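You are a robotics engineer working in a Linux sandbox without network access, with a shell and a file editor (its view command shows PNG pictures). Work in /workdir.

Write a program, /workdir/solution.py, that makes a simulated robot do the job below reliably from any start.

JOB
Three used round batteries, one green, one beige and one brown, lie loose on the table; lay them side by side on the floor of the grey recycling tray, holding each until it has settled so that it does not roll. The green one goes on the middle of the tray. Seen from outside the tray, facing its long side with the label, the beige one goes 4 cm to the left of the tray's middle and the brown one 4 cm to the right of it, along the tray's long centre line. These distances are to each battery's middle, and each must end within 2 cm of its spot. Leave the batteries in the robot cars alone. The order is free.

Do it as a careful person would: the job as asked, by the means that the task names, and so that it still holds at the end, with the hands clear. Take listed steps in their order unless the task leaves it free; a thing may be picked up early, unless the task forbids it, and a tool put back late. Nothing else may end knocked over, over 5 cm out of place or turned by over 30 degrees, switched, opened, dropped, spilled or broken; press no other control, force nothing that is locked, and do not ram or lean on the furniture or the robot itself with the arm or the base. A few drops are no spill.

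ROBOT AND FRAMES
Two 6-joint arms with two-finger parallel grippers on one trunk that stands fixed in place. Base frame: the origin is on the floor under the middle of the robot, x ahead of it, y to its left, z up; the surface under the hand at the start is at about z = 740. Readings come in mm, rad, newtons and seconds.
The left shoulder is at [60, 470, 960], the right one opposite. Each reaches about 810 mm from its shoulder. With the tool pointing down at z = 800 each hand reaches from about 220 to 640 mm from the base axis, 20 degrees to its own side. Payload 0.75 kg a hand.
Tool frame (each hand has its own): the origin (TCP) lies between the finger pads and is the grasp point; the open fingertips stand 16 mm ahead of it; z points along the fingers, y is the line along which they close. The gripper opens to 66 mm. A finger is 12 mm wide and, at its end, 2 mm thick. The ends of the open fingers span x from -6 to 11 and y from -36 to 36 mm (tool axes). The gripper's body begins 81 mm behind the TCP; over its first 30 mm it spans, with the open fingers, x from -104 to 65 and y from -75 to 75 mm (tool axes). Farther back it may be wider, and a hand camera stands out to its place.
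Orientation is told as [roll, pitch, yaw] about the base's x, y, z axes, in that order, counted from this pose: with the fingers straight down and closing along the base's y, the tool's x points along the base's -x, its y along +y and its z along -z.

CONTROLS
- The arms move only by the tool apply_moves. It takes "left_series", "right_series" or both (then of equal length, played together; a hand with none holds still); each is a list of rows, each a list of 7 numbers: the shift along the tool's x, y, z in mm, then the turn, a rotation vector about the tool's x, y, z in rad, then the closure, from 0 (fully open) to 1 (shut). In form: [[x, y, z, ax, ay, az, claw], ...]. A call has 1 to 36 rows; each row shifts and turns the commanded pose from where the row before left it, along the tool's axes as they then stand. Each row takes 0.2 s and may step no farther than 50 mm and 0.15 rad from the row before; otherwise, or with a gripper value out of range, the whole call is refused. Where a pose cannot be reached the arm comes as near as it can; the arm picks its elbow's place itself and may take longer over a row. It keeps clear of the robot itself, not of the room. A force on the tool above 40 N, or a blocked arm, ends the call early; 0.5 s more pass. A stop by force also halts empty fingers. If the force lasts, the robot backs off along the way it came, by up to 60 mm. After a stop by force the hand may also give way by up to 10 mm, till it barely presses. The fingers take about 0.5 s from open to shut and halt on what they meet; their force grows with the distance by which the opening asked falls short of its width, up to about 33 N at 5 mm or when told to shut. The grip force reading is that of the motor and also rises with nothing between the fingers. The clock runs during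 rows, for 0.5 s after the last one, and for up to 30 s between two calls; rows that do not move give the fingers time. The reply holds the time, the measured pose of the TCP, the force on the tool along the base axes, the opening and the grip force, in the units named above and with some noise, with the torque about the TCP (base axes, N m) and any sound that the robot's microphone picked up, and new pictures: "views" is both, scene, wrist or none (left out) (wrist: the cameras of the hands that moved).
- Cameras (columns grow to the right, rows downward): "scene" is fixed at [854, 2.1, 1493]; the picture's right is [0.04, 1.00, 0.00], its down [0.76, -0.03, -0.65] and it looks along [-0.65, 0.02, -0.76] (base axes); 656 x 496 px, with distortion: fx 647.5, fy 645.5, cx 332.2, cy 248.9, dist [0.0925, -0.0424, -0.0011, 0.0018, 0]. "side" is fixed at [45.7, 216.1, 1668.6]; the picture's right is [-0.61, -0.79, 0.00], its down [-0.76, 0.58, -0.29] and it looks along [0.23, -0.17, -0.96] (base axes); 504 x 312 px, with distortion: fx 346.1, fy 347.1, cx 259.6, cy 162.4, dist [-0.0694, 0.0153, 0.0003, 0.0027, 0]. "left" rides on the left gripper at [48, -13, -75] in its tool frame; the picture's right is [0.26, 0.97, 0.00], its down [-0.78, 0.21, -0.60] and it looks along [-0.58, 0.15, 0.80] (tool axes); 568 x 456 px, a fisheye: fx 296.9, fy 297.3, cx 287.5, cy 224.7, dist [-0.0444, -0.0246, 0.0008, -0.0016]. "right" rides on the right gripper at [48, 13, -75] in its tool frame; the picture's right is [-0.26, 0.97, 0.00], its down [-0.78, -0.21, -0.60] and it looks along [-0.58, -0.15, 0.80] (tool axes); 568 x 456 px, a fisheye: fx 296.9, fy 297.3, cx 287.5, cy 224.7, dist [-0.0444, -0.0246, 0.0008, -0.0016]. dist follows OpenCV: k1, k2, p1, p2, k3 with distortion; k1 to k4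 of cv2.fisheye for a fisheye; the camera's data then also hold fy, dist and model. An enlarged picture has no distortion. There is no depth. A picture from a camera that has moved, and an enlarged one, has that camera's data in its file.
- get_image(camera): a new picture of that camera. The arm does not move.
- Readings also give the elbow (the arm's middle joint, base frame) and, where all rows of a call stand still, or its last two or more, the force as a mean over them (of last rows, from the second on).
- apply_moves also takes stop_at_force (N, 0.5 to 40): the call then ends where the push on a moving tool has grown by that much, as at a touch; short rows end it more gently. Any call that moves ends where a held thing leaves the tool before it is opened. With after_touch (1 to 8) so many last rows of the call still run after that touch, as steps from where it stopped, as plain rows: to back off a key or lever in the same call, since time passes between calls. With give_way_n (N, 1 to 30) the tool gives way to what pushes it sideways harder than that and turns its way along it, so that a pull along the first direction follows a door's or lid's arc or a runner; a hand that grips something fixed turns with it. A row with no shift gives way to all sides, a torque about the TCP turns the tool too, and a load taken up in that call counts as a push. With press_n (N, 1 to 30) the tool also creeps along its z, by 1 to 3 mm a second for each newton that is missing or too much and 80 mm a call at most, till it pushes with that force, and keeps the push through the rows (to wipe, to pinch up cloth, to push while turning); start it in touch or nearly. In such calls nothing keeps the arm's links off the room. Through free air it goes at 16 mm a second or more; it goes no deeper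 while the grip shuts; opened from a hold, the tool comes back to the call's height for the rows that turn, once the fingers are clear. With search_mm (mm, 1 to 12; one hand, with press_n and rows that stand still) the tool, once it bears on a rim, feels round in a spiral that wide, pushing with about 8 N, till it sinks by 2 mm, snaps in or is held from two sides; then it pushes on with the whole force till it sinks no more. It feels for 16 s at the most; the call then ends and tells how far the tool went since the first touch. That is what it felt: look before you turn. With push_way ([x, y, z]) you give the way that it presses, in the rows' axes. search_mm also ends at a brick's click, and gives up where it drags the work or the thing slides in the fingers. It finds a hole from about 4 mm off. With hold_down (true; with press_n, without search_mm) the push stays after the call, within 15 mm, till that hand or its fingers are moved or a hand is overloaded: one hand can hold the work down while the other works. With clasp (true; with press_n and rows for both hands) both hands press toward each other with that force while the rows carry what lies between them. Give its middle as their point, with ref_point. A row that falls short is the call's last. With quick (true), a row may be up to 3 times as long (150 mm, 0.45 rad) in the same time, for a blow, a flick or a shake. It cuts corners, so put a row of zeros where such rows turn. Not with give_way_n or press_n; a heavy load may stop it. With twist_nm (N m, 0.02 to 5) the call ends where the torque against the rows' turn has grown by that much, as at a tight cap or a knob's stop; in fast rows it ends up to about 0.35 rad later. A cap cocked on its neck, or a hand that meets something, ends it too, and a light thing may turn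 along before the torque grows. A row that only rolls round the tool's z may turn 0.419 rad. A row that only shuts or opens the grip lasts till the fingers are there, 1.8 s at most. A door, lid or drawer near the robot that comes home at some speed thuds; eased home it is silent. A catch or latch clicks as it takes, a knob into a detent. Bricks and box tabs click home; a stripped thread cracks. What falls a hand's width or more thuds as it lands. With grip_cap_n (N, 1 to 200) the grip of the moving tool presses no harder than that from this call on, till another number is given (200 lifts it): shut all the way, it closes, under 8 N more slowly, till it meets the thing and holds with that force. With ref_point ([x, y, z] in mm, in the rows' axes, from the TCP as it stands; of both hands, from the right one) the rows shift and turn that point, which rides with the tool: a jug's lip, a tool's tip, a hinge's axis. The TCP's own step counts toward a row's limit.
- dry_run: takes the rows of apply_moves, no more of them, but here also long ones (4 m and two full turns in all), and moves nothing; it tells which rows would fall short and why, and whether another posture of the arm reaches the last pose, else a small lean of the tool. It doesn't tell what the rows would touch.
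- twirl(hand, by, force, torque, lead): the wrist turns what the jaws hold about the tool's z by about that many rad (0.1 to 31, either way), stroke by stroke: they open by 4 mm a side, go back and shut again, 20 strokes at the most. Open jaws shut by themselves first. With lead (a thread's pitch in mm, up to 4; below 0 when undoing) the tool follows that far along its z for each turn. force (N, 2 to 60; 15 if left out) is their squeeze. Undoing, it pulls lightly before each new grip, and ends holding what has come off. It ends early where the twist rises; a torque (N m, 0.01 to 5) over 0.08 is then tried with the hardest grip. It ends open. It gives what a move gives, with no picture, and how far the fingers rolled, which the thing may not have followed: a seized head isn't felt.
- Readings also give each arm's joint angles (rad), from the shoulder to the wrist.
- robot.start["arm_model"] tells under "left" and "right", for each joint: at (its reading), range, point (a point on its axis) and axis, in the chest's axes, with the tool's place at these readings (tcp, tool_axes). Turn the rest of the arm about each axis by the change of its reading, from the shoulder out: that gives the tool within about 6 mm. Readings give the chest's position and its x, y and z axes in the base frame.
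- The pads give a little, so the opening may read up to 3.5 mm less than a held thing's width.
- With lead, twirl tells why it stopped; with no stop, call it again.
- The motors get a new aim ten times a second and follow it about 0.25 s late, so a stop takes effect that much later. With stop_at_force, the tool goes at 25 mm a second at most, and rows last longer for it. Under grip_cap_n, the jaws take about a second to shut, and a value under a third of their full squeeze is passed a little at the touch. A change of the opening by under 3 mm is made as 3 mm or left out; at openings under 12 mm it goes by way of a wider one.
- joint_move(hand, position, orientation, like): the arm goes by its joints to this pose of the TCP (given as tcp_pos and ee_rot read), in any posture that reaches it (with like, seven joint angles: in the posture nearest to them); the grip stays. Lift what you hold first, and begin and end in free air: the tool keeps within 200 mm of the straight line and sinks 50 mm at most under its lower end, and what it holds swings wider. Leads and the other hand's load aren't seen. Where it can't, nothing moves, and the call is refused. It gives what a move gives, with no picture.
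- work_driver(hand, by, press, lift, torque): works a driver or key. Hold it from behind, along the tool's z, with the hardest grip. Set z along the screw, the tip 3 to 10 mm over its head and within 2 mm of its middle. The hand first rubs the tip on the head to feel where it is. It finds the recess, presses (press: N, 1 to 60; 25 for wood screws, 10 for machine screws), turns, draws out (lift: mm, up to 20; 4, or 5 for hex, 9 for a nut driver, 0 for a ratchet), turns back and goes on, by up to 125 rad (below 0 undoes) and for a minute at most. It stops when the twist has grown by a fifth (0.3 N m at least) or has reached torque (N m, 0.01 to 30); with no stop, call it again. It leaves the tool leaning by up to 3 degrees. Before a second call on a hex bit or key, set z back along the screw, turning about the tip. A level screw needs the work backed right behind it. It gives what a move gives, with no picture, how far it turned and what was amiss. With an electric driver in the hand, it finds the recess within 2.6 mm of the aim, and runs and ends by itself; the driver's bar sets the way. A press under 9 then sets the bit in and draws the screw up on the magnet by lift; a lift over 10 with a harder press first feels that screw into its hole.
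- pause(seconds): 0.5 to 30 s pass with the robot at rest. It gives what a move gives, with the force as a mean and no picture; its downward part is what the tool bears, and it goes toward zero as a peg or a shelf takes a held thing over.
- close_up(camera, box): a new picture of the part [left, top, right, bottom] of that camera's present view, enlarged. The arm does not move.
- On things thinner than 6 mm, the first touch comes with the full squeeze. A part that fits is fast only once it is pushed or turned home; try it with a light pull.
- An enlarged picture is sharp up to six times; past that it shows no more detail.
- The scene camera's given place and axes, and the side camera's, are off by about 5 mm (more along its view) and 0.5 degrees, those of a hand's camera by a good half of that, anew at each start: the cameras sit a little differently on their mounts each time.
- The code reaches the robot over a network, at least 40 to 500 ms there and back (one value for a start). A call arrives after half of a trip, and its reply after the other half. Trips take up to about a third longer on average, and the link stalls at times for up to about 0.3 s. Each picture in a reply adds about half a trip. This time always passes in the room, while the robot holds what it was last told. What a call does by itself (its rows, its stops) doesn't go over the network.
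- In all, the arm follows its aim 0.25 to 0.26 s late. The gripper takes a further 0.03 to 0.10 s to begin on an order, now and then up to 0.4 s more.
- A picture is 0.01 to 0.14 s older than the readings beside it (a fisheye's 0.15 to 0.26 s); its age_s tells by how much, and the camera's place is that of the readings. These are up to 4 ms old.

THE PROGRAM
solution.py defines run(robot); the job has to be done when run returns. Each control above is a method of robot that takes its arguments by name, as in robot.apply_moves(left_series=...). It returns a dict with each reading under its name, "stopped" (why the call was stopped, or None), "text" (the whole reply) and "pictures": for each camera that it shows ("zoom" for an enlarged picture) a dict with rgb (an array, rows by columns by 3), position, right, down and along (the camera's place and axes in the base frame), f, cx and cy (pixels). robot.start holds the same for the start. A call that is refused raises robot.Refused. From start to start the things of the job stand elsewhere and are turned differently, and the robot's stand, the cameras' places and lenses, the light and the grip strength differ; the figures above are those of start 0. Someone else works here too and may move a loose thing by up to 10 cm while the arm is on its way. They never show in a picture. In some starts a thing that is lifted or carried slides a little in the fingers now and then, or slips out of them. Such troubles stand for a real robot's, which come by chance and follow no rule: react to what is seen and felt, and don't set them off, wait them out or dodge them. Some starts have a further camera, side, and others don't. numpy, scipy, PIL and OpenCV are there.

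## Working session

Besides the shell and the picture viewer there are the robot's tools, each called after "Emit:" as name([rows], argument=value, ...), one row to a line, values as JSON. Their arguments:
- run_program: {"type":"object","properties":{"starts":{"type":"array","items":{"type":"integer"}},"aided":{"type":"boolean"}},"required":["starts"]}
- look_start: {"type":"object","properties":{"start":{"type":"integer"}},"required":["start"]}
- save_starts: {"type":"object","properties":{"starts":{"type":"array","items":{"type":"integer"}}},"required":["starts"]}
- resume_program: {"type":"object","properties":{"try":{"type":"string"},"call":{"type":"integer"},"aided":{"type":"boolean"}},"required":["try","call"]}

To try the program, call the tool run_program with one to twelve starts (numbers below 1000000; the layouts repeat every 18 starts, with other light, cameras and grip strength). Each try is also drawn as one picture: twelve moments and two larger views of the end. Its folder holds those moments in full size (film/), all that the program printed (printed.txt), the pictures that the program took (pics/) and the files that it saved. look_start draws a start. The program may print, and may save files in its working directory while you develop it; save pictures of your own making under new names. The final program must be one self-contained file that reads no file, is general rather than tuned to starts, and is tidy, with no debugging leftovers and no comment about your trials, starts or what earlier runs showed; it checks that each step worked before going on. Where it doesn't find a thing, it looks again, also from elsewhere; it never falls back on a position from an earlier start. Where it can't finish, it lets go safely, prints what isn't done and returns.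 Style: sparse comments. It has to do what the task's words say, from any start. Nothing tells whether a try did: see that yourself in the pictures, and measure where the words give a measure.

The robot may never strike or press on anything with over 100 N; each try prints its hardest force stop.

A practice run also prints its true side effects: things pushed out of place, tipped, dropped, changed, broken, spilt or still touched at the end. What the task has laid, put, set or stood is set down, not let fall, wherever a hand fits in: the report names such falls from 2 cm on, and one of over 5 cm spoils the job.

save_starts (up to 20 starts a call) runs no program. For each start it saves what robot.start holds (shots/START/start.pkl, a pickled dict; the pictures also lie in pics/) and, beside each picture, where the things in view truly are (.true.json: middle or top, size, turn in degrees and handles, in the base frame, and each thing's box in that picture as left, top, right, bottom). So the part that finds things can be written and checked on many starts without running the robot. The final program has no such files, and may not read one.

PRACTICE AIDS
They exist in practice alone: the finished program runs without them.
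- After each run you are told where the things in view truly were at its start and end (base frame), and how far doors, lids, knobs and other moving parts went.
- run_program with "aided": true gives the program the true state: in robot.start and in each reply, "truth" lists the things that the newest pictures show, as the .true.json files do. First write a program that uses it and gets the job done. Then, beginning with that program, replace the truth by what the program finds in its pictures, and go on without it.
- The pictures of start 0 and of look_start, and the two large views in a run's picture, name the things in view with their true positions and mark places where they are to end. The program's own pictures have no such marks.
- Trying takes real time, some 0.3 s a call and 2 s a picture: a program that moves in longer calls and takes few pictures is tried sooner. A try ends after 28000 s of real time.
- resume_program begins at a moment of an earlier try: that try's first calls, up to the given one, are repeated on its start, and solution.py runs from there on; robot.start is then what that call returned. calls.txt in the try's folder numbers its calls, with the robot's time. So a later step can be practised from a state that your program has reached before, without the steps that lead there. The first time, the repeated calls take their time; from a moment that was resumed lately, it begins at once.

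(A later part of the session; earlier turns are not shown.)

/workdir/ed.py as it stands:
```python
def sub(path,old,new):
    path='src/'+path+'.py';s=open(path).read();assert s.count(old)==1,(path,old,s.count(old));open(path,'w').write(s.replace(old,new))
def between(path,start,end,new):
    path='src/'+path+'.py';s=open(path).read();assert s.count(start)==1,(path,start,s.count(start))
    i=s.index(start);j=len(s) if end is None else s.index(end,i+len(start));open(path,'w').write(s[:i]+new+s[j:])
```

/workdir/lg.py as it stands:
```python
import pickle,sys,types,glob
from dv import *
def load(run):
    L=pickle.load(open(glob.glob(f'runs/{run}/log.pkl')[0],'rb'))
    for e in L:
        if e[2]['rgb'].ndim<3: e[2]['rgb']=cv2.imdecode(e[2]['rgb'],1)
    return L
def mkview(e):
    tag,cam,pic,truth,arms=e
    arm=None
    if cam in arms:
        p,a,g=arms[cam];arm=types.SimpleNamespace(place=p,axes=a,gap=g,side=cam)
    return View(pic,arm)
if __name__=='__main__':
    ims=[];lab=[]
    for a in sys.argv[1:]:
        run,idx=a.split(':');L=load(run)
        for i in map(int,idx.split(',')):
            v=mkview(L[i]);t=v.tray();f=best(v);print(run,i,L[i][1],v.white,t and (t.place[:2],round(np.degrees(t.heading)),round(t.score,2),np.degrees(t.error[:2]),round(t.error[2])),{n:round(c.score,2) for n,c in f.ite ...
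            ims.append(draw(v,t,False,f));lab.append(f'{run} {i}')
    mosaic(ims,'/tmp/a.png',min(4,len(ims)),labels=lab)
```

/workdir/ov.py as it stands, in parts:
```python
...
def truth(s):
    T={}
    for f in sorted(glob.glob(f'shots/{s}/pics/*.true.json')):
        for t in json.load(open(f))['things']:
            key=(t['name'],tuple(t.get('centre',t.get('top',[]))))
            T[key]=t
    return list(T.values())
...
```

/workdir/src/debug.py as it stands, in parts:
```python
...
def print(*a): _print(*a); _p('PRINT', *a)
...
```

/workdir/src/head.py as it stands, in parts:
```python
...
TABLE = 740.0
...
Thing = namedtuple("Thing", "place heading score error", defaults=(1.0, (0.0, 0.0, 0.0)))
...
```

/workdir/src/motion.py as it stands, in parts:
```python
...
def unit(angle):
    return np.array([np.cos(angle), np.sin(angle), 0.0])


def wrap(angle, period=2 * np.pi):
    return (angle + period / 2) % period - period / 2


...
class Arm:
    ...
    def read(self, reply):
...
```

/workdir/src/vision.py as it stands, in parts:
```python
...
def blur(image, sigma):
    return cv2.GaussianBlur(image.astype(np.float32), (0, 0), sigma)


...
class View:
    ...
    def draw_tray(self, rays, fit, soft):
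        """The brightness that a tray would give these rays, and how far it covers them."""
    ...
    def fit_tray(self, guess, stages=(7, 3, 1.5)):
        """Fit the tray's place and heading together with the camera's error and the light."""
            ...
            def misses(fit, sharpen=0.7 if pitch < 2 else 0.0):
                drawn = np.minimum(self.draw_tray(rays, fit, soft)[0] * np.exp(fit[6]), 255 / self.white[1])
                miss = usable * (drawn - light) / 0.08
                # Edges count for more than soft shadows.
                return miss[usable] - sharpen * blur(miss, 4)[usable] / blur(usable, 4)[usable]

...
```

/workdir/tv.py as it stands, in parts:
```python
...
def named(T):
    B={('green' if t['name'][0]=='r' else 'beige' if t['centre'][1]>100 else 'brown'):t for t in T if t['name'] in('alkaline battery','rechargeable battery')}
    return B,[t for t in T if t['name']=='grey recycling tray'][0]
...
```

```bash
cd /workdir && cut -c1-260 runs/013_start8/debug.txt; echo; cut -c1-260 runs/013_start14/debug.txt | grep -v ' at \['
```

```text
[10] survey {'tray': '[341.6 166.8] 5d s0.89', 'green': '[ 268.5 -181.8] 87d s0.98', 'brown': '[ 347.1 -105.9] 86d s0.96', 'beige': '[245.2 235.5] 90d s0.91'} set()
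[10] vote None 0.00 [[0.0, 0.0], [0.0, 0.0]] [343.2 167.3] 5d s0.90
[10] vote None 0.00 [[0.0, 0.0], [0.0, 0.0]] [341.7 167. ] 5d s0.91
[20] vote left 1.00 [[-0.04, 20.94], [0.0, 0.0]] [330.7 170.5] -6d s0.89
[20] PLAN ('beige', 'left', np.float64(2.2), 0, array([-0.,  9.]), -90, array([ 0., -0.]), -85, None)
[24]   #3 at [253.8 233.6 824.7] err [ 1.5 -1.9  1.3] gap 66 {'beige': '[240.3 235.5] 81d s0.96 off[  0.1 -13.6]'} 
[24]   #4 at [253.8 233.6 824.7] err [ 1.5 -1.9  1.3] gap 66 {'beige': '[240.4 235.5] 81d s0.95 off[  0.1 -13.5]'} 
[29]   #5 at [241.5 234.9 779.8] err [ 1.  -0.6  0.8] gap 30 {'beige': '[239.  234.9] 81d s0.98 off[ 0.4 -2.4]'} 
[29]   #6 at [241.5 234.9 779.8] err [ 1.  -0.6  0.8] gap 30 {'beige': '[239. 235.] 81d s0.98 off[ 0.3 -2.5]'} 
[50]   touch [238.1 235.9 749. ] gap 30.0 88.7/7 73.8/7 71.2/7 69.3/7 67.4/7 65.3/6 62.9/7 60.6/7 58.8/7 57.8/9 57.7/16 57.7/12 57.8/6 57.9/0
[50]   #7 at [238.1 235.9 749. ] err [0. 0. 0.] gap 30 {'beige': '[238.1 235. ] 79d s0.79 off[0.8 0.1]'} 
[52]   shut [238.1 235.9 749.1] gap 12.8
[57]   #8 tray [340.2 156.4] -5d s0.82 [-0.4 -0.6  0.7]
[59]   #9 tray [340.3 156.6] -5d s0.85 [ 0.1 -0.4  1.1]
[75]   touch [300.  160.4 753.5] gap 12.8 58.0/0 96.5/-11 98.4/4 98.6/3 72.6/6 70.5/6 68.7/6 66.9/6 64.2/6 63.1/8 62.2/11 62.2/8 62.3/4 62.5/2
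[87]   #10 tray [342.  158.6] -6d s0.85 [ 0.5 -0.9  0.8]
[87]   #10 at [300.9 162.2 837.2] err [ 0.3 -0.7 -1.7] gap 66 {'beige': '[301.8 159. ] 85d s0.96 off[3.1 1.2]'} {'beige'}
[87]   #11 tray [342.  158.3] -5d s0.85 [ 0.5 -0.7  0.8]
[87]   #11 at [300.9 162.2 837.2] err [ 0.3 -0.7 -1.7] gap 66 {'beige': '[301.9 158.9] 85d s0.97 off[3.2 1.2]'} {'beige'}
[93] survey {'tray': '[342.  158.3] -5d s0.85', 'green': '[ 268.5 -181.8] 87d s0.98', 'brown': '[ 347.1 -105.9] 86d s0.96', 'beige': '[301.9 158.9] 85d s0.97'} {'beige'}
[93] PLAN ('brown', 'right', np.float64(4.5), 0, array([ 0., -0.]), 86, array([ 0., -0.]), 90, '[294. -24.] 90d s1.00')
[99]   #14 at [ 347.6 -106.5  824. ] err [ 0.5 -0.6  0. ] gap 66 {'brown': '[ 345.2 -109.1] 89d s0.99 off[ 2.6 -2.4]'} {'beige'}
[99]   #15 at [ 347.6 -106.5  824. ] err [ 0.5 -0.6  0. ] gap 66 {'brown': '[ 345.2 -109.3] 89d s0.99 off[ 2.8 -2.4]'} {'beige'}
[104]   #16 at [ 344.9 -107.8  778.6] err [-0.3  1.5 -0.4] gap 36 {'brown': '[ 347. -108.] 89d s0.98 off[0.2 2.1]'} {'beige'}
[104]   #17 at [ 344.9 -107.8  778.6] err [-0.3  1.5 -0.4] gap 36 {'brown': '[ 347.1 -108.2] 89d s0.98 off[0.4 2.2]'} {'beige'}
[126]   touch [ 348.2 -108.9  748.6] gap 36.0 73.2/5 72.2/5 69.4/5 67.9/5 63.9/4 62.6/5 60.8/5 59.1/6 57.6/8 57.5/11 57.5/9 57.5/7 57.6/4 57.6/1
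[126]   #18 at [ 348.2 -108.9  748.6] err [0. 0. 0.] gap 36 {'brown': '[ 347.3 -107.2] 89d s0.82 off[-1.7 -0.9]'} {'beige'}
[128]   shut [ 348.1 -109.1  748.5] gap 12.8
[152]   touch [292.  -24.5 749.2] gap 13.0 97.8/2 72.7/5 70.0/5 68.8/5 65.1/5 63.8/5 60.7/5 59.6/5 58.1/7 58.1/10 58.1/9 58.1/6 58.1/4 58.2/1
[164]   #19 at [293.9 -24.1 836.9] err [-0.1 -0.1 -2.1] gap 66 {'brown': '[293.1 -24.4] 89d s0.99 off[ 0.4 -0.8]'} {'beige'}
[164]   #20 at [293.9 -24.1 836.9] err [-0.1 -0.1 -2.1] gap 66 {'brown': '[293.1 -24.5] 89d s0.99 off[ 0.4 -0.7]'} {'beige'}
[171] survey {'tray': '[342.  158.3] -5d s0.85', 'green': '[ 268.5 -181.8] 87d s0.98', 'beige': '[301.9 158.9] 85d s0.97', 'brown': '[293.1 -24.5] 89d s0.99'} {'beige'}
[171] PLAN ('brown', 'left', np.float64(0.0), 0, array([ 0., -0.]), -91, array([ 0., -0.]), -95, None)
[177]   #23 at [291.8 -24.8 823.4] err [-1.3 -0.3 -0.6] gap 66 {'brown': '[288.3 -27.9] 81d s0.94 off[ 3.6 -3. ]'} {'beige'}
[177]   #24 at [291.8 -24.8 823.4] err [-1.3 -0.3 -0.6] gap 66 {'brown': '[288.4 -27.8] 81d s0.93 off[ 3.5 -2.9]'} {'beige'}
[182]   #25 at [288.6 -27.4 777.1] err [ 0.2  0.4 -1.9] gap 36 {'brown': '[287.8 -27.3] 82d s0.99 off[ 0.  -0.9]'} {'beige'}
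[182]   #26 at [288.6 -27.4 777.1] err [ 0.2  0.4 -1.9] gap 36 {'brown': '[287.7 -27.2] 82d s0.99 off[-0.  -0.9]'} {'beige'}
[205]   touch [286.6 -25.1 746.2] gap 35.8 68.7/5 66.8/5 64.4/5 63.1/5 60.7/5 58.2/5 55.2/5 55.0/8 55.0/10 55.0/8 55.1/6 55.1/3 55.2/2 55.2/1
[205]   #27 at [286.6 -25.1 746.2] err [0. 0. 0.] gap 36 {'brown': '[286.8 -26.9] 82d s0.84 off[1.7 0.4]'} {'beige'}
[207]   shut [286.5 -25.1 746.2] gap 13.0
[213]   #28 tray [339.3 170.1] -4d s0.73 [0.5 1.  4.4]
[215]   #29 tray [338.1 170. ] -4d s0.73 [0.5 0.5 4.8]
[232]   touch [376.9 167.6 750.9] gap 13.0 91.3/-7 95.0/-7 94.6/-7 72.9/6 70.2/6 68.4/5 66.2/6 64.7/5 62.2/5 60.1/6 59.9/9 59.9/7 59.9/5 59.9/2
[244]   #30 tray [337.8 169.3] -5d s0.77 [-0.1  0.8  4.8]
[244]   #30 at [378.2 166.1 837.5] err [ 0.2 -0.8 -1.5] gap 66 {'brown': '[374.8 162.4] 86d s0.98 off[ 4.  -3.1]', 'beige': '[297.3 170.7] 85d s0.95 off[  3.  -80.9]'} {'brown', 'beige'}
[244]   #31 tray [337.7 169.5] -5d s0.77 [-0.1  0.8  4.8]
[244]   #31 at [378.2 166.1 837.5] err [ 0.2 -0.8 -1.5] gap 66 {'brown': '[374.7 162.7] 85d s0.98 off[ 3.7 -3.2]', 'beige': '[297.3 171. ] 85d s0.94 off[  2.5 -81. ]'} {'brown', 'beige'}
[250] survey {'tray': '[337.7 169.5] -5d s0.77', 'green': '[ 268.5 -181.8] 87d s0.98', 'beige': '[297.3 171. ] 85d s0.94', 'brown': '[374.7 162.7] 85d s0.98'} {'brown', 'beige'}
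[250] PLAN ('green', 'right', np.float64(5.0), 0, array([ 0., -0.]), 87, array([ 0., -0.]), 90, '[282. -24.] 90d s1.00')
[256]   #34 at [ 270.2 -180.3  825.8] err [1.8 1.5 1.8] gap 66 {'green': '[ 265.5 -184.6] 89d s0.93 off[ 4.4 -4.7]'} {'brown', 'beige'}
[256]   #35 at [ 270.2 -180.3  825.8] err [1.8 1.5 1.8] gap 66 {'green': '[ 265.4 -184.6] 89d s0.94 off[ 4.4 -4.8]'} {'brown', 'beige'}
[261]   #36 at [ 266.5 -184.2  780.2] err [1.  0.4 1.2] gap 36 {'green': '[ 266.6 -183.7] 89d s0.92 off[-0.5  0.1]'} {'brown', 'beige'}
[261]   #37 at [ 266.5 -184.2  780.2] err [1.  0.4 1.2] gap 36 {'green': '[ 266.6 -183.7] 89d s0.92 off[-0.5  0.1]'} {'brown', 'beige'}
[282]   touch [ 267.  -183.9  749. ] gap 35.8 89.2/6 73.8/6 71.6/6 70.1/6 67.7/5 66.1/6 63.8/6 61.9/6 60.0/6 58.5/7 57.9/11 57.9/9 57.9/4 58.0/-0
[282]   #38 at [ 267.  -183.9  749. ] err [0. 0. 0.] gap 36 {'green': '[ 267.6 -182.7] 89d s0.73 off[-1.2  0.6]'} {'brown', 'beige'}
[284]   shut [ 266.8 -184.1  749. ] gap 12.8
[304]   touch [280.9 -25.1 755. ] gap 12.8 58.0/-0 58.0/0 96.6/-11 98.5/2 72.0/5 69.6/5 67.4/5 65.7/5 64.4/6 64.2/9 64.0/7 64.0/5 64.0/3 64.0/1
[316]   #39 at [282.7 -24.7 837. ] err [ 0.7 -0.7 -2. ] gap 66 {'green': '[282.6 -24.6] 89d s0.93 off[-0.2 -0.1]'} {'brown', 'beige'}
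[316]   #40 at [282.7 -24.7 837. ] err [ 0.7 -0.7 -2. ] gap 66 {'green': '[282.5 -25. ] 90d s0.93 off[ 0.2 -0.1]'} {'brown', 'beige'}
[323] survey {'tray': '[337.7 169.5] -5d s0.77', 'beige': '[297.3 171. ] 85d s0.94', 'brown': '[374.7 162.7] 85d s0.98', 'green': '[282.5 -25. ] 90d s0.93'} {'brown', 'beige'}
[323] PLAN ('green', 'left', np.float64(0.0), 0, array([ 0., -0.]), -90, array([ 0., -0.]), -95, None)
[329]   #43 at [283.1 -25.  822.4] err [ 0.6 -0.1 -1.6] gap 66 {'green': '[277.7 -28.1] 81d s0.94 off[ 4.  -4.9]'} {'brown', 'beige'}
[329]   #44 at [283.1 -25.  822.4] err [ 0.6 -0.1 -1.6] gap 66 {'green': '[277.8 -28.2] 81d s0.94 off[ 4.  -4.8]'} {'brown', 'beige'}
[334]   #45 at [276.3 -26.6 775.8] err [-1.5  1.6 -3.2] gap 36 {'green': '[276.8 -27.8] 81d s0.96 off[1.1 0.7]'} {'brown', 'beige'}
[334]   #46 at [276.3 -26.6 775.8] err [-1.5  1.6 -3.2] gap 36 {'green': '[276.8 -27.7] 81d s0.96 off[1.  0.7]'} {'brown', 'beige'}
[347]   touch [275.3 -23.5 755.3] gap 35.9 80.4/-9 0.2/-7 46.0/-9 39.1/-11 31.4/0 84.8/5 67.6/5 67.2/4 66.3/5 65.7/5 65.1/4 64.7/2 64.3/2 64.3/1
[347]   #47 at [275.3 -23.5 755.3] err [0. 0. 0.] gap 36 {'green': '[275.7 -28.1] 81d s0.98 off[4.5 1. ]'} {'brown', 'beige'}
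[350]   shut [276.1 -24.8 760. ] gap 0.0
[351] PRINT Setback: the fingers did not close on the green battery
[358] survey {'tray': '[337.7 169.5] -5d s0.77', 'beige': '[297.3 171. ] 85d s0.94', 'brown': '[374.7 162.7] 85d s0.98', 'green': '[276.8 -27.7] 81d s0.96'} {'brown', 'beige'}
[358] PLAN ('green', 'left', np.float64(0.0), 0, array([ 0., -0.]), -99, array([ 0., -0.]), -95, None)
[364]   #50 at [277.8 -27.6 822.9] err [ 1.   0.2 -1.1] gap 66 {'green': '[274.1 -28.6] 81d s0.94 off[ 1.6 -3.5]'} {'brown', 'beige'}
[364]   #51 at [277.8 -27.6 822.9] err [ 1.   0.2 -1.1] gap 66 {'green': '[274.1 -28.6] 82d s0.94 off[ 1.6 -3.5]'} {'brown', 'beige'}
[369]   #52 at [273.9 -27.8 776.9] err [-0.2  0.8 -2.1] gap 36 {'green': '[273.3 -28.3] 82d s0.97 off[ 0.5 -0.5]'} {'brown', 'beige'}
[369]   #53 at [273.9 -27.8 776.9] err [-0.2  0.8 -2.1] gap 36 {'green': '[273.2 -28.1] 82d s0.97 off[ 0.4 -0.6]'} {'brown', 'beige'}
[393]   touch [272.5 -26.7 746. ] gap 36.0 65.7/5 63.6/5 61.8/5 59.7/5 57.7/5 56.3/5 55.4/5 54.9/8 54.7/9 54.7/9 54.8/6 54.8/4 54.8/2 55.0/1
[393]   #54 at [272.5 -26.7 746. ] err [0. 0. 0.] gap 36 {'green': '[272.4 -28. ] 82d s0.81 off[1.3 0.1]'} {'brown', 'beige'}
[396]   shut [272.5 -26.5 745.9] gap 13.0
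[402]   #55 tray [340.5 163.8] -5d s0.69 [ 0.2 -2.3  2.6]
[405]   #56 tray [341.9 163.3] -5d s0.65 [ 0.  -2.2  3.1]
[419]   touch [343.8 162.5 757.8] gap 13.0 55.0/1 54.9/1 89.5/-8 95.5/-7 98.7/2 74.4/5 72.1/5 69.8/5 68.6/6 67.4/7 67.2/9 66.9/5 66.8/4 66.8/1
[431]   #57 tray [339.9 164.4] -5d s0.69 [-0.4 -0.6  4. ]
[431]   #57 at [342.4 162.9 838. ] err [ 0.5 -0.4 -1. ] gap 66 {'green': '[344.3 156.4] 86d s0.77 off[6.4 2.3]', 'brown': '[377.4 157.9] 86d s0.98 off[ 2.5 35.2]', 'beige': '[299.8 166.1] 84d s0.93 off[  0.9 -42.7]'} {'green', 'brown', 'beige'}
[431]   #58 tray [339.9 164.3] -5d s0.69 [-0.5 -0.5  4.1]
[431]   #58 at [342.4 162.9 838. ] err [ 0.5 -0.4 -1. ] gap 66 {'green': '[344.3 156.4] 86d s0.76 off[6.4 2.4]', 'brown': '[377.4 157.2] 86d s0.98 off[ 3.3 35.3]', 'beige': '[299.9 166. ] 84d s0.93 off[  1.1 -42.7]'} {'green', 'brown', 'beige'}
[439] survey {'tray': '[339.9 164.3] -5d s0.69', 'beige': '[299.9 166. ] 84d s0.93', 'brown': '[377.4 157.2] 86d s0.98', 'green': '[344.3 156.4] 86d s0.76'} {'green', 'brown', 'beige'}
[439] PRINT All three batteries are laid.

[10] survey {'tray': '[320.4 -63.5] -53d s0.93', 'green': '[ 299.5 -235.5] 89d s0.92', 'brown': '[ 370.7 -321. ] 87d s0.97', 'beige': '[404.9 127.9] 92d s0.92'} set()
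[10] vote None -0.77 [[0.41, 7.61], [0.0, 0.0]] [311.5 -55.1] -52d s0.88
[10] vote None 0.00 [[0.0, 0.0], [0.03, 2.02]] [320.5 -63.6] -53d s0.94
[22] vote right -1.00 [[0.0, 0.0], [-0.08, 24.07]] [320.9 -67.4] -52d s0.89
[22] PLAN ('green', 'right', np.float64(0.0), 0, array([ 0., -0.]), 89, array([ 0., -0.]), 37, None)
[53]   touch [ 304.1 -248.9  747.5] gap 35.9 33.0/3 89.2/6 72.7/6 70.2/5 68.5/6 67.8/6 65.8/6 63.5/6 61.1/6 59.1/6 57.5/6 56.5/10 56.5/6 56.5/1
[56]   shut [ 304.2 -248.6  747.6] gap 13.0
[62]   #8 tray [321.9 -68.6] 128d s0.77 [ 0.4 -1.8  0.2]
[82]   touch [321.4 -69.9 751.1] gap 13.0 95.4/-11 96.8/2 71.8/5 70.4/5 68.1/5 65.6/5 62.8/5 60.8/5 60.1/6 60.0/10 60.0/8 60.0/5 60.0/3 60.1/1
[95]   #9 tray [323.9 -75.1] 128d s0.82 [ 1.3 -1.4  1.3]
[95]   #10 tray [324.  -75.2] 128d s0.83 [ 1.5 -1.5  1.4]
[101] survey {'tray': '[324.  -75.2] 128d s0.83', 'brown': '[ 370.7 -321. ] 87d s0.97', 'beige': '[404.9 127.9] 92d s0.92', 'green': '[328.6 -75. ] -143d s0.78'} {'green'}
[101] PLAN ('brown', 'right', np.float64(0.1), 0, array([ 0., -0.]), 87, array([ 0., -0.]), 38, None)
[135]   touch [ 377.4 -331.7  747.5] gap 35.9 73.4/5 71.8/5 70.6/6 69.3/6 67.2/6 63.5/5 61.5/6 59.3/6 57.9/6 56.6/9 56.5/15 56.5/12 56.5/7 56.5/1
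[138]   shut [ 377.5 -331.4  747.5] gap 13.0
[145]   #18 tray [324.1 -74.6] 128d s0.70 [ 1.6 -1.   0.5]
[165]   touch [298.3 -44.5 751.6] gap 13.0 95.9/-10 97.4/2 71.5/5 69.2/5 66.8/5 65.3/5 64.2/5 61.6/6 61.4/7 60.9/9 60.7/7 60.6/4 60.5/3 60.6/1
[178]   #19 tray [324.2 -76.4] 129d s0.74 [ 1.  -1.2  0.2]
[178]   #20 tray [324.4 -76.3] 129d s0.73 [ 1.1 -1.3  0.3]
[185] survey {'tray': '[324.4 -76.3] 129d s0.73', 'beige': '[404.9 127.9] 92d s0.92', 'green': '[329.6 -76. ] -144d s0.84', 'brown': '[301.  -46.4] -142d s0.97'} {'brown', 'green'}
[185] PLAN ('beige', 'left', np.float64(5.5), 0, array([ 0., -0.]), -88, array([ 0., -0.]), -120, '[282.  60.] 60d s1.00')
[222]   touch [410.  132.7 745.4] gap 35.9 68.3/5 66.4/5 64.7/5 60.0/4 58.9/5 57.2/5 56.1/5 54.4/9 54.4/10 54.4/8 54.4/6 54.4/5 54.3/4 54.4/1
[225]   shut [410.  132.8 745.4] gap 13.0
[254]   touch [281.7  62.6 744.7] gap 13.0 68.6/5 65.8/5 63.4/5 62.4/4 60.4/5 58.1/5 55.9/5 53.8/7 53.8/8 53.7/11 53.7/8 53.8/5 53.8/3 53.7/1
[274] survey {'tray': '[324.4 -76.3] 129d s0.73', 'green': '[329.6 -76. ] -144d s0.84', 'brown': '[301.  -46.4] -142d s0.97', 'beige': '[281.4  67.5] 60d s0.94'} {'brown', 'green'}
[274] PLAN ('beige', 'right', np.float64(0.8), -9, array([ 7.8, -4.5]), 60, array([ 5.6, -7. ]), 39, None)
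[310]   touch [279.5  43.6 747. ] gap 29.9 68.3/4 66.6/5 63.8/5 62.7/5 61.2/4 58.0/5 57.7/5 56.0/7 55.9/12 55.9/10 55.9/7 56.0/5 56.0/2 56.0/1
[313]   shut [279.4  43.3 746.9] gap 13.0
[319]   #37 tray [323.3 -74.2] 127d s0.57 [ 0.7 -0.5  2.2]
[335]   touch [ 344.9 -106.6  752.3] gap 13.0 56.0/1 55.9/0 92.0/-7 95.1/-7 71.6/5 69.8/5 67.4/5 66.2/5 63.7/5 61.9/7 61.4/9 61.3/6 61.3/4 61.3/1
[348]   #38 tray [321.6 -74.4] 128d s0.64 [ 1.4 -0.6  2.7]
[348]   #39 tray [321.8 -74.7] 128d s0.65 [ 1.3 -0.8  2.7]
[356] survey {'tray': '[321.8 -74.7] 128d s0.65', 'green': '[326.1 -73.9] -143d s0.77', 'brown': '[297.6 -43.7] -143d s0.99', 'beige': '[ 351.8 -104.4] -141d s0.96'} {'brown', 'green', 'beige'}
[356] PRINT All three batteries are laid.
```

```bash
cd /workdir && cut -c1-260 runs/013_start13/debug.txt | head -70; echo; cut -c1-260 runs/013_start10/debug.txt | grep -v ' at \['
```

```text
[10] survey {'tray': '[382.5  79.4] -51d s0.87', 'green': '[ 431.5 -151.9] 90d s0.93', 'brown': '[506.7 -24.1] 88d s0.96', 'beige': '[339.6 261.6] 96d s0.87'} set()
[10] vote None -0.37 [[0.25, 5.19], [0.0, 0.0]] [380.1  67.5] -51d s0.88
[10] vote None 0.00 [[0.0, 0.0], [0.0, 0.79]] [382.5  79.4] -51d s0.89
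[22] vote right -1.00 [[0.0, 0.0], [-0.08, 24.06]] [379.7  68.1] -53d s0.89
[22] PLAN ('beige', 'left', np.float64(0.3), 0, array([ 0., -0.]), -84, array([ 0., -0.]), 39, None)
[26]   #3 at [341.9 260.3 825.2] err [ 2.3 -1.4  1.2] gap 66 {'beige': '[340.  270.4] 90d s0.99 off[-10.1  -1.8]'} 
[26]   #4 at [341.9 260.3 825.2] err [ 2.3 -1.4  1.2] gap 66 {'beige': '[340.1 270.4] 90d s0.99 off[-10.1  -1.8]'} 
[30]   #5 at [340.7 270.  779.3] err [ 0.6 -0.3  0.3] gap 36 {'beige': '[340.7 269.8] 91d s0.95 off[0.2 0. ]'} 
[30]   #6 at [340.7 270.  779.3] err [ 0.6 -0.3  0.3] gap 36 {'beige': '[340.6 269.8] 91d s0.94 off[ 0.2 -0.1]'} 
[49]   touch [339.6 271.  748.1] gap 36.0 88.3/7 73.1/6 71.3/7 68.9/6 67.2/6 63.9/6 62.3/6 60.6/6 58.8/6 57.2/8 57.1/13 57.1/10 57.1/4 57.1/-0
[49]   #7 at [339.6 271.  748.1] err [0. 0. 0.] gap 36 {'beige': '[342.3 266.8] 90d s0.78 off[4.2 2.7]'} 
[52]   shut [339.5 270.6 748. ] gap 13.0
[60]   #8 tray [389.8  74.8] 130d s0.81 [-1.1 -1.   1.1]
[62]   #9 tray [388.8  74.9] 130d s0.80 [-0.9 -0.9  1.1]
[78]   touch [414.2  46.5 752. ] gap 12.8 95.6/-11 96.7/2 95.3/-5 71.2/5 69.5/5 67.1/5 64.1/5 62.5/5 61.0/6 61.0/8 61.0/7 61.0/6 61.0/3 61.0/1
[89]   #10 tray [384.8  81.9] 130d s0.81 [-0.3 -1.4  1.9]
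[89]   #10 at [411.2  45.9 839.4] err [-1.3 -0.8  0.5] gap 66 {'beige': '[414.8  52.6] -140d s0.90 off[7.  2.8]'} {'beige'}
[89]   #11 tray [384.2  82.3] 130d s0.81 [-0.3 -1.4  1.9]
[89]   #11 at [411.2  45.9 839.4] err [-1.3 -0.8  0.5] gap 66 {'beige': '[414.2  52.9] -140d s0.92 off[6.8 3.4]'} {'beige'}
[97] survey {'tray': '[384.2  82.3] 130d s0.81', 'green': '[ 431.5 -151.9] 90d s0.93', 'brown': '[506.7 -24.1] 88d s0.96', 'beige': '[414.2  52.9] -140d s0.92'} {'beige'}
[97] PLAN ('green', 'right', np.float64(5.2), -21, array([21.,  0.]), 90, array([ 15.6, -14.4]), 39, None)
[102]   #14 at [ 433.8 -166.5  822.3] err [2.3 1.5 1.3] gap 66 {'green': '[ 439.4 -137.4] 88d s0.72 off[-29.3   4.5]'} {'beige'}
[102]   #15 at [ 433.8 -166.5  822.3] err [2.3 1.5 1.3] gap 66 {'green': '[ 439.4 -137.5] 88d s0.72 off[-29.3   4.5]'} {'beige'}
[107]   #16 at [ 440.9 -137.3  779.6] err [1.6 0.1 0.6] gap 36 {'green': '[ 438.9 -141.9] 88d s0.58 off[ 4.7 -1.9]'} {'beige'}
[107]   #17 at [ 440.9 -137.3  779.6] err [1.6 0.1 0.6] gap 36 {'green': '[ 438.7 -142.1] 87d s0.59 off[ 4.9 -2. ]'} {'beige'}
[123]   touch [ 439.2 -143.2  755.6] gap 36.2 48.4/-8 39.6/-2 30.7/4 88.0/5 71.3/6 69.6/6 67.6/5 65.0/5 64.0/8 64.0/11 64.0/9 64.0/6 64.0/4 64.0/2
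[123]   #18 at [ 439.2 -143.2  755.6] err [0. 0. 0.] gap 36 {'green': '[ 440.7 -138.5] 87d s0.35 off[-4.8  1.3]'} {'beige'}
[125]   shut [ 439.5 -143.   755.6] gap 13.0
[131]   #19 tray [373.2  76.3] 128d s0.65 [-0.3 -1.9 -4.7]
[133] FORGET tray [373.2  76.3] 128d s0.65
[133]   #20 tray [371.9 106.5] 46d s0.67 [ 5.7 -8.  -1.4]
[140] FORGET tray [371.9 106.5] 46d s0.67
[140]   #21 tray [381.6  81.5] 125d s0.67 [ 0.7 -0.1 -8.4]
[146]   #22 tray [373.3  76.1] 128d s0.64 [-0.1 -1.9 -4. ]
[148]   #23 tray [373.9  75.9] 128d s0.66 [-0.5 -2.1 -4.6]
[162]   touch [373.6  74.4 759.5] gap 13.0 94.6/3 95.3/-7 94.0/3 94.9/-8 94.3/-7 68.3/5 68.0/7 68.0/8 68.0/9 68.0/8 68.3/6 68.3/4 67.9/2 67.9/1
[173]   #24 tray [373.1  74.9] 128d s0.74 [-2.1 -2.4 -4.2]
[173]   #24 at [359.1  59.2 833.1] err [ 0.3 -1.  -1.8] gap 66 {'green': '[368.9  69.9] -143d s0.83 off[14.2  2.5]', 'beige': '[408.7  46.5] -139d s1.00 off[ 29.1 -42.1]'} 
[173]   #25 tray [373.2  74.7] 129d s0.74 [-2.2 -2.5 -4. ]
[173]   #25 at [359.1  59.2 833.1] err [ 0.3 -1.  -1.8] gap 66 {'green': '[368.9  69.8] -142d s0.82 off[14.2  2.4]', 'beige': '[408.7  46.4] -139d s1.00 off[ 29.  -42.2]'} 
[180] survey {'brown': '[506.7 -24.1] 88d s0.96', 'beige': '[414.2  52.9] -140d s0.92', 'tray': '[373.2  74.7] 129d s0.74', 'green': '[368.9  69.8] -142d s0.82'} set()
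[180] vote None 0.36 [[0.0, 0.0], [0.24, 5.16]] [372.7  75.5] 129d s0.71
[180] vote None 0.00 [[-0.02, 0.79], [0.0, 0.0]] [375.3  87.4] 129d s0.73
[192] vote right 1.00 [[-0.03, 25.14], [0.0, 0.0]] [372.   77.1] 126d s0.70
[192] PLAN ('green', 'left', np.float64(0.5), 0, array([ 0., -0.]), 38, array([ 0., -0.]), -141, None)
[198]   #29 tray [380.9  82.2] 130d s0.75 [-1.1 -0.3  0.1]
[198]   #29 at [369.9  69.4 824. ] err [ 0.9 -0.4  0. ] gap 66 {'green': '[374.3  75.7] -141d s0.80 off[7.4 2.1]', 'beige': '[413.9  52.7] -139d s0.89 off[ 22.3 -41.5]'} {'green', 'beige'}
[198]   #30 tray [381.   82.5] 130d s0.75 [-1.  -0.3  0.2]
[198]   #30 at [369.9  69.4 824. ] err [ 0.9 -0.4  0. ] gap 66 {'green': '[374.4  75.9] -142d s0.80 off[7.6 2.3]', 'beige': '[413.9  53. ] -139d s0.89 off[ 22.5 -41.2]'} {'green', 'beige'}
[206] survey {'brown': '[506.7 -24.1] 88d s0.96', 'beige': '[413.9  53. ] -139d s0.89', 'tray': '[381.   82.5] 130d s0.75', 'green': '[374.4  75.9] -142d s0.80'} {'green', 'beige'}
[206] PLAN ('brown', 'right', np.float64(7.9), -27, array([26.9, -3.7]), 89, array([ 19.3, -19.1]), 39, None)
[212]   #33 at [502.8 -44.1 817.4] err [-1.1  0.4 -1.7] gap 66 {'brown': '[516.   -7.6] 88d s0.70 off[-36.8  12.2]'} {'green', 'beige'}
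[212]   #34 at [502.8 -44.1 817.4] err [-1.1  0.4 -1.7] gap 66 {'brown': '[516.1  -7.8] 88d s0.67 off[-36.7  12. ]'} {'green', 'beige'}
[216]   #35 at [515.8  -7.9 776.6] err [-0.3 -0.  -2.4] gap 36 {'brown': '[516.7 -11.5] 88d s0.39 off[3.7 1. ]'} {'green', 'beige'}
[216]   #36 at [515.8  -7.9 776.6] err [-0.3 -0.  -2.4] gap 36 {'brown': '[517.  -11.3] 88d s0.39 off[3.4 1.3]'} {'green', 'beige'}
[229]   touch [517.1 -11.5 762. ] gap 35.8 33.1/-8 39.3/-10 33.0/1 39.4/-2 25.4/2 84.4/5 69.5/6 69.5/8 69.8/10 69.8/8 69.8/6 69.8/4 69.8/3 69.8/1
[229]   #37 at [517.1 -11.5 762. ] err [0. 0. 0.] gap 36 {} {'green', 'beige'}
[229] PRINT Setback: the fingers did not come down on both sides of the brown battery
[236] survey {'brown': '[517.  -11.3] 88d s0.39', 'beige': '[413.9  53. ] -139d s0.89', 'tray': '[381.   82.5] 130d s0.75', 'green': '[374.4  75.9] -142d s0.80'} {'green', 'beige'}
[236] PLAN ('brown', 'right', np.float64(9.4), -30, array([29.8, -6.7]), 89, array([ 21.2, -21.4]), 39, None)
[243]   #40 at [510.5 -33.6 816.7] err [-1.6  0.  -1. ] gap 66 {'brown': '[516.7  -9.9] 89d s0.68 off[-23.8   5.7]'} {'green', 'beige'}
[243]   #41 at [510.5 -33.6 816.7] err [-1.6  0.  -1. ] gap 66 {'brown': '[516.5 -10.2] 88d s0.68 off[-23.5   5.4]'} {'green', 'beige'}
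[247]   #42 at [515.1 -11.8 776.8] err [-1.4 -1.6 -2.2] gap 36 {'brown': '[517.1  -9.9] 88d s0.35 off[-1.9  1.9]'} {'green', 'beige'}
[247]   #43 at [515.1 -11.8 776.8] err [-1.4 -1.6 -2.2] gap 36 {'brown': '[517.  -10.1] 88d s0.38 off[-1.8  1.8]'} {'green', 'beige'}
[260]   touch [518.2  -9.4 762.1] gap 36.0 69.8/3 69.8/1 25.8/-7 38.2/-2 24.5/3 84.6/5 70.0/6 69.7/7 69.8/9 69.8/10 69.8/8 69.8/7 69.8/5 69.8/3
[260]   #44 at [518.2  -9.4 762.1] err [0. 0. 0.] gap 36 {} {'green', 'beige'}
[260] PRINT Setback: the fingers did not come down on both sides of the brown battery
[266] survey {'brown': '[517.  -10.1] 88d s0.38', 'beige': '[413.9  53. ] -139d s0.89', 'tray': '[381.   82.5] 130d s0.75', 'green': '[374.4  75.9] -142d s0.80'} {'green', 'beige'}
[266] PLAN ('brown', 'right', np.float64(9.4), -30, array([29.8, -6.6]), 89, array([ 21.2, -21.4]), 39, None)
[273]   #47 at [510.9 -33.5 816.9] err [-1.2 -1.1 -0.8] gap 66 {'brown': '[516.4 -10.6] 88d s0.66 off[-23.1   4.7]'} {'green', 'beige'}

[10] survey {'tray': '[273.1  70.1] 3d s0.93', 'green': '[ 298.5 -137.1] 88d s0.93', 'brown': '[252.2 -64.9] 89d s0.85', 'beige': '[319.7 337.7] 89d s0.92'} set()
[10] vote None 0.00 [[0.0, 0.0], [0.0, 0.0]] [272.9  70.1] 3d s0.94
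[10] vote None 0.00 [[-0.06, 1.83], [0.0, 0.0]] [270.1  67.9] 3d s0.93
[20] vote left -1.00 [[0.52, 23.12], [0.0, 0.0]] [265.8  71. ] 1d s0.86
[20] PLAN ('beige', 'left', np.float64(0.1), 0, array([ 0., -0.]), -91, array([ 0., -0.]), -87, None)
[57]   touch [272.5 369.3 747.3] gap 36.1 73.8/7 72.0/7 69.8/7 67.7/7 65.7/7 64.3/7 61.5/7 59.3/8 57.7/7 56.1/11 55.9/24 56.0/17 56.2/5 56.3/-2
[60]   shut [273.3 369.1 747.3] gap 12.9
[66]   #12 tray [270.9  69.3] 178d s0.66 [ 0.7 -1.4 -1.7]
[68]   #13 tray [271.5  68. ] 179d s0.69 [ 0.1 -1.  -1.5]
[85]   touch [310.9  68.6 751.6] gap 12.9 98.1/2 97.9/2 71.6/5 68.9/5 66.8/5 65.1/5 62.9/5 61.0/5 60.7/7 60.4/10 60.4/8 60.4/6 60.5/3 60.6/1
[96]   #14 tray [274.   67.7] 181d s0.81 [-0.  -0.4 -1.9]
[96]   #15 tray [274.5  67.5] 181d s0.81 [ 0.1 -0.3 -1.7]
[102] survey {'tray': '[274.5  67.5] 181d s0.81', 'green': '[ 298.5 -137.1] 88d s0.93', 'brown': '[252.2 -64.9] 89d s0.85', 'beige': '[307.5  70.5] 88d s0.96'} {'beige'}
[102] PLAN ('green', 'right', np.float64(0.7), -9, array([ 9. , -0.3]), 88, array([9. , 0.1]), 91, None)
[129]   touch [ 296.  -134.7  748.6] gap 36.1 33.9/3 89.3/5 72.7/6 70.5/5 67.8/6 66.6/5 64.0/5 60.8/5 60.0/5 57.4/7 57.4/9 57.4/7 57.5/2 57.5/-1
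[132]   shut [ 295.2 -135.8  748.4] gap 12.9
[137]   #23 tray [268.2  77.2] 180d s0.66 [ 0.5 -1.8 -2.3]
[140]   #24 tray [264.9  74.4] 181d s0.64 [-1.5 -1.  -3.9]
[154]   touch [262.5  72.9 752.2] gap 12.9 57.3/-0 96.1/-7 95.0/2 95.3/2 69.1/4 66.5/5 63.9/4 62.6/4 61.1/6 61.0/8 61.0/8 61.1/5 61.1/3 61.1/1
[165]   #25 tray [262.9  82.4] 181d s0.77 [ 2.6 -1.1  1.9]
[165]   #26 tray [262.1  82.4] 181d s0.77 [ 2.9 -0.9  1.3]
[171] survey {'tray': '[262.1  82.4] 181d s0.77', 'brown': '[252.2 -64.9] 89d s0.85', 'beige': '[301.7  88. ] 86d s0.89', 'green': '[259.   83.1] 90d s0.76'} {'green', 'beige'}
[171] PLAN None
[171] FORGET brown [252.2 -64.9] 89d s0.85
[171] survey {'tray': '[262.1  82.4] 181d s0.77', 'beige': '[301.7  88. ] 86d s0.89', 'green': '[259.   83.1] 90d s0.76'} {'green', 'beige'}
[171] PLAN None
[171] SEARCH
[232] survey {'tray': '[262.1  82.4] 181d s0.77', 'beige': '[301.7  88. ] 86d s0.89', 'green': '[259.   83.1] 90d s0.76', 'brown': '[253.3 -67.2] 82d s0.77'} {'green', 'beige'}
[232] PLAN None
[232] FORGET brown [253.3 -67.2] 82d s0.77
[232] survey {'tray': '[262.1  82.4] 181d s0.77', 'beige': '[301.7  88. ] 86d s0.89', 'green': '[259.   83.1] 90d s0.76'} {'green', 'beige'}
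[232] PLAN None
[232] SEARCH
[293] survey {'tray': '[262.1  82.4] 181d s0.77', 'beige': '[301.7  88. ] 86d s0.89', 'green': '[259.   83.1] 90d s0.76', 'brown': '[252.5 -65.2] 88d s0.86'} {'green', 'beige'}
[293] PLAN None
[293] FORGET brown [252.5 -65.2] 88d s0.86
[293] survey {'tray': '[262.1  82.4] 181d s0.77', 'beige': '[301.7  88. ] 86d s0.89', 'green': '[259.   83.1] 90d s0.76'} {'green', 'beige'}
[293] PLAN None
[293] PRINT Not done: not seen on its spot in the tray: brown.
```

```bash
cd /workdir && export OMP_NUM_THREADS=1 OPENBLAS_NUM_THREADS=1 && python lg.py 013_start8:54,55,28,57 013_start14:37 013_start13:19,20,37
```

```text
013_start8 54 left [218.1 221.  213.9] None {'green': np.float64(0.81)}
013_start8 55 left [221.5 224.5 218. ] (array([340.5, 163.8]), -5, np.float64(0.69), array([ 0.2, -2.3]), 3) {'beige': np.float64(0.28)}
013_start8 28 left [208.2 210.8 204.6] (array([339.3, 170.2]), -4, np.float64(0.73), array([0.5, 1. ]), 4) {'beige': np.float64(0.98)}
013_start8 57 left [221.9 224.7 217.4] (array([339.8, 164.4]), -5, np.float64(0.69), array([-0.4, -0.5]), 4) {'green': np.float64(0.81), 'brown': np.float64(0.97), 'beige': np.float64(0.94)}
013_start14 37 right [160.  153.2 146.9] (array([323.3, -74.2]), -53, np.float64(0.57), array([ 0.7, -0.5]), 2) {'green': np.float64(0.61), 'brown': np.float64(1.0)}
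013_start13 19 right [192.5 183.1 169. ] (array([373.2,  76.3]), -52, np.float64(0.65), array([-0.3, -1.9]), -5) {'brown': np.float64(0.8), 'beige': np.float64(0.7)}
013_start13 20 right [190.8 181.6 167.6] (array([371.9, 106.5]), 46, np.float64(0.67), array([ 5.7, -8. ]), -1) {'brown': np.float64(0.67), 'beige': np.float64(0.47)}
013_start13 37 right [190.3 181.1 167.1] None {}
```

View /tmp/a.png

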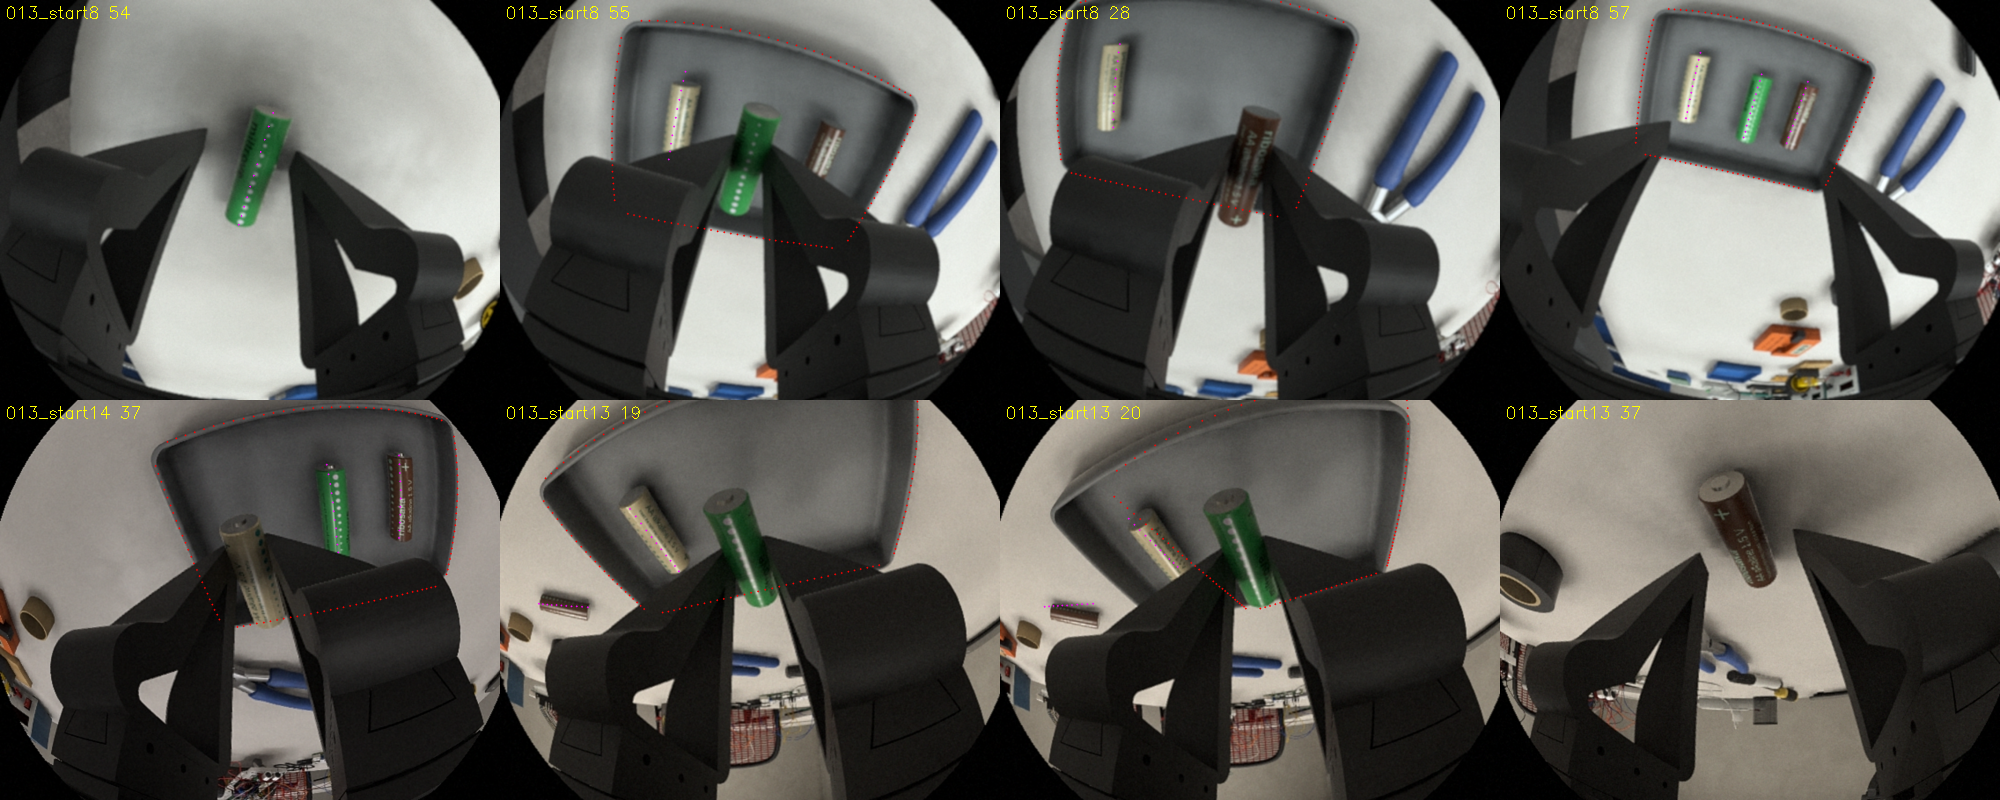

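```bash
cd /workdir && export OMP_NUM_THREADS=1 OPENBLAS_NUM_THREADS=1 && cp src/vision.py /tmp/vision_bak.py && python - <<'E'
from ed import *
between('vision',"        body = self.draw_tray(rays, fit, soft)[1]","        return Thing(np.r_[fit[:2], TABLE]",'''        drawn, body = self.draw_tray(rays, fit, soft)
        match = np.zeros(light.shape)
        match[usable] = np.exp(-0.5 * (misses(fit, 0) / 1.3) ** 2)
        tray, border = clear & (body < 0), clear & (body > 0) & (body < 20)
        shown = min(tray.sum() / (body < 0).sum() / 0.45, 1) if tray.any() else 0
        score = shown * match[tray].sum() / (tray.sum() + 1) * min(match[border].sum() / (border.sum() + 1) / 0.6, 1)
        self.dbg = dict(drawn=drawn, body=body, match=match, light=light, usable=usable, clear=clear, shown=shown, gain=np.exp(fit[6]))
''')
E
cat > t14.py <<'E'
from lg import *
import re
from multiprocessing import Pool
def metrics(v):
    d=v.dbg;body,us,cl,m=d['body'],d['usable'],d['clear'],d['match']
    near=us&(body<14)
    if near.sum()<50: return [0]*4
    hp=lambda a:(a-blur(a*us,3)/np.maximum(blur(us,3),1e-3))
    a,b=hp(np.minimum(d['drawn']*d['gain'],255/v.white[1])),hp(d['light'])
    band=us&(abs(body+2)<9)
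    ncc=lambda k:(a[k]@b[k])/(norm(a[k])*norm(b[k])+1e-9)
    tray=cl&(body<0)
    return [ncc(near),ncc(band),m[tray].sum()/max((tray&us).sum(),.75*tray.sum(),1),d['shown']]
def job(a):
    run,i,g=a;L=load(run);v=mkview(L[i]);rng=np.random.default_rng(i);out=[]
    t=v.fit_tray(g);out.append((run,i,1,t.score,*metrics(v)))
    for k in range(4):
        w=Thing(g.place+rng.uniform(40,100)*unit(rng.uniform(0,7)),g.heading+(rng.uniform(-1.6,1.6) if k%2 else 0));u=v.fit_tray(w)
        ok=norm(u.place-t.place)<10 and abs(wrap(u.heading-t.heading,np.pi))<.1
        if not ok: out.append((run,i,0,u.score,*metrics(v),norm(u.place-t.place),np.degrees(wrap(u.heading-t.heading,np.pi))))
    return out
A=[]
for run in sorted(glob.glob('runs/013*')):
    run=run[5:];B,tr=named(truth(int(run.split('start')[1])));g=Thing(np.r_[tr['centre'][:2],740.],np.radians(tr['yaw']))
    last=-9
    for m in re.finditer(r'#(\d+) tray',open(f'runs/{run}/debug.txt').read()):
        i=int(m[1])
        if i!=last+1 or run.endswith('13'): A.append((run,i,g))
        last=i
cv2.setNumThreads(1)
R=sum(Pool(2).map(job,A),[])
np.set_printoptions(precision=2)
for r in R:
    if r[2]: print(r[0],r[1],np.array(r[3:]))
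print('wrong')
for r in sorted((r for r in R if not r[2]),key=lambda r:-r[5]*r[6]*r[7])[:14]: print(r[0],r[1],np.array(r[3:]))
E
time python t14.py
```

```text
013_start10 12 [0.67 0.51 0.56 0.8  1.  ]
013_start10 23 [0.65 0.53 0.56 0.72 1.  ]
013_start13 8 [0.81 0.86 0.89 0.84 1.  ]
013_start13 9 [0.8  0.84 0.88 0.83 1.  ]
013_start13 10 [0.82 0.84 0.9  0.86 1.  ]
013_start13 11 [0.81 0.84 0.89 0.85 1.  ]
013_start13 19 [0.65 0.86 0.92 0.76 1.  ]
013_start13 20 [0.66 0.84 0.9  0.77 1.  ]
013_start13 21 [0.67 0.79 0.86 0.73 1.  ]
013_start13 22 [0.64 0.83 0.88 0.76 1.  ]
013_start13 23 [0.66 0.85 0.91 0.76 1.  ]
013_start13 24 [0.74 0.88 0.92 0.82 1.  ]
013_start13 25 [0.74 0.87 0.92 0.82 1.  ]
013_start13 29 [0.75 0.84 0.88 0.85 1.  ]
013_start13 30 [0.75 0.84 0.88 0.85 1.  ]
013_start14 8 [0.77 0.84 0.89 0.81 1.  ]
013_start14 18 [0.7  0.77 0.86 0.77 1.  ]
013_start14 37 [0.57 0.81 0.9  0.7  1.  ]
013_start8 8 [0.82 0.82 0.84 0.86 1.  ]
013_start8 28 [0.73 0.76 0.89 0.83 1.  ]
013_start8 55 [0.69 0.77 0.88 0.8  1.  ]
wrong
013_start13 19 [  0.63   0.71   0.81   0.79   1.    44.21 -87.56]
013_start14 37 [  0.47   0.71   0.83   0.72   1.    22.47 -89.06]
013_start13 8 [ 0.71  0.45  0.63  0.88  0.99 14.75  0.76]
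013_start13 25 [ 0.66  0.59  0.69  0.76  1.   30.24 88.44]
013_start13 21 [ 0.66  0.64  0.72  0.71  1.   25.57 -0.42]
013_start14 8 [ 0.65  0.66  0.7   0.71  1.   27.91 88.89]
013_start13 20 [ 0.61  0.54  0.66  0.73  1.   15.11  0.16]
013_start13 30 [ 0.68  0.56  0.62  0.75  1.   35.3  -2.99]
013_start13 8 [ 0.58  0.55  0.61  0.84  0.87 21.74 -0.04]
013_start13 22 [ 0.55  0.57  0.65  0.68  1.   22.09  3.76]
013_start13 22 [ 0.59  0.5   0.57  0.73  1.   23.45  2.72]
013_start13 23 [ 0.48  0.56  0.6   0.68  1.   31.8   6.38]
013_start13 8 [ 0.54  0.54  0.55  0.67  0.93 29.17 89.28]
013_start14 8 [ 0.42  0.45  0.57  0.61  0.8  33.49 -0.13]
real	0m18.502s
user	0m32.577s
sys	0m0.597s
```

```bash
cd /workdir && export OMP_NUM_THREADS=1 OPENBLAS_NUM_THREADS=1 && python lg.py 013_start10:12,14,23,25
```

```text
013_start10 12 left [181.  167.3 160.4] None {}
013_start10 14 left [187.1 173.  166.1] None {'green': np.float64(0.81), 'brown': np.float64(0.76), 'beige': np.float64(0.92)}
013_start10 23 right [176.9 172.1 170.5] None {}
013_start10 25 right [179.4 174.7 173.2] None {'green': np.float64(0.78), 'beige': np.float64(0.96)}
```

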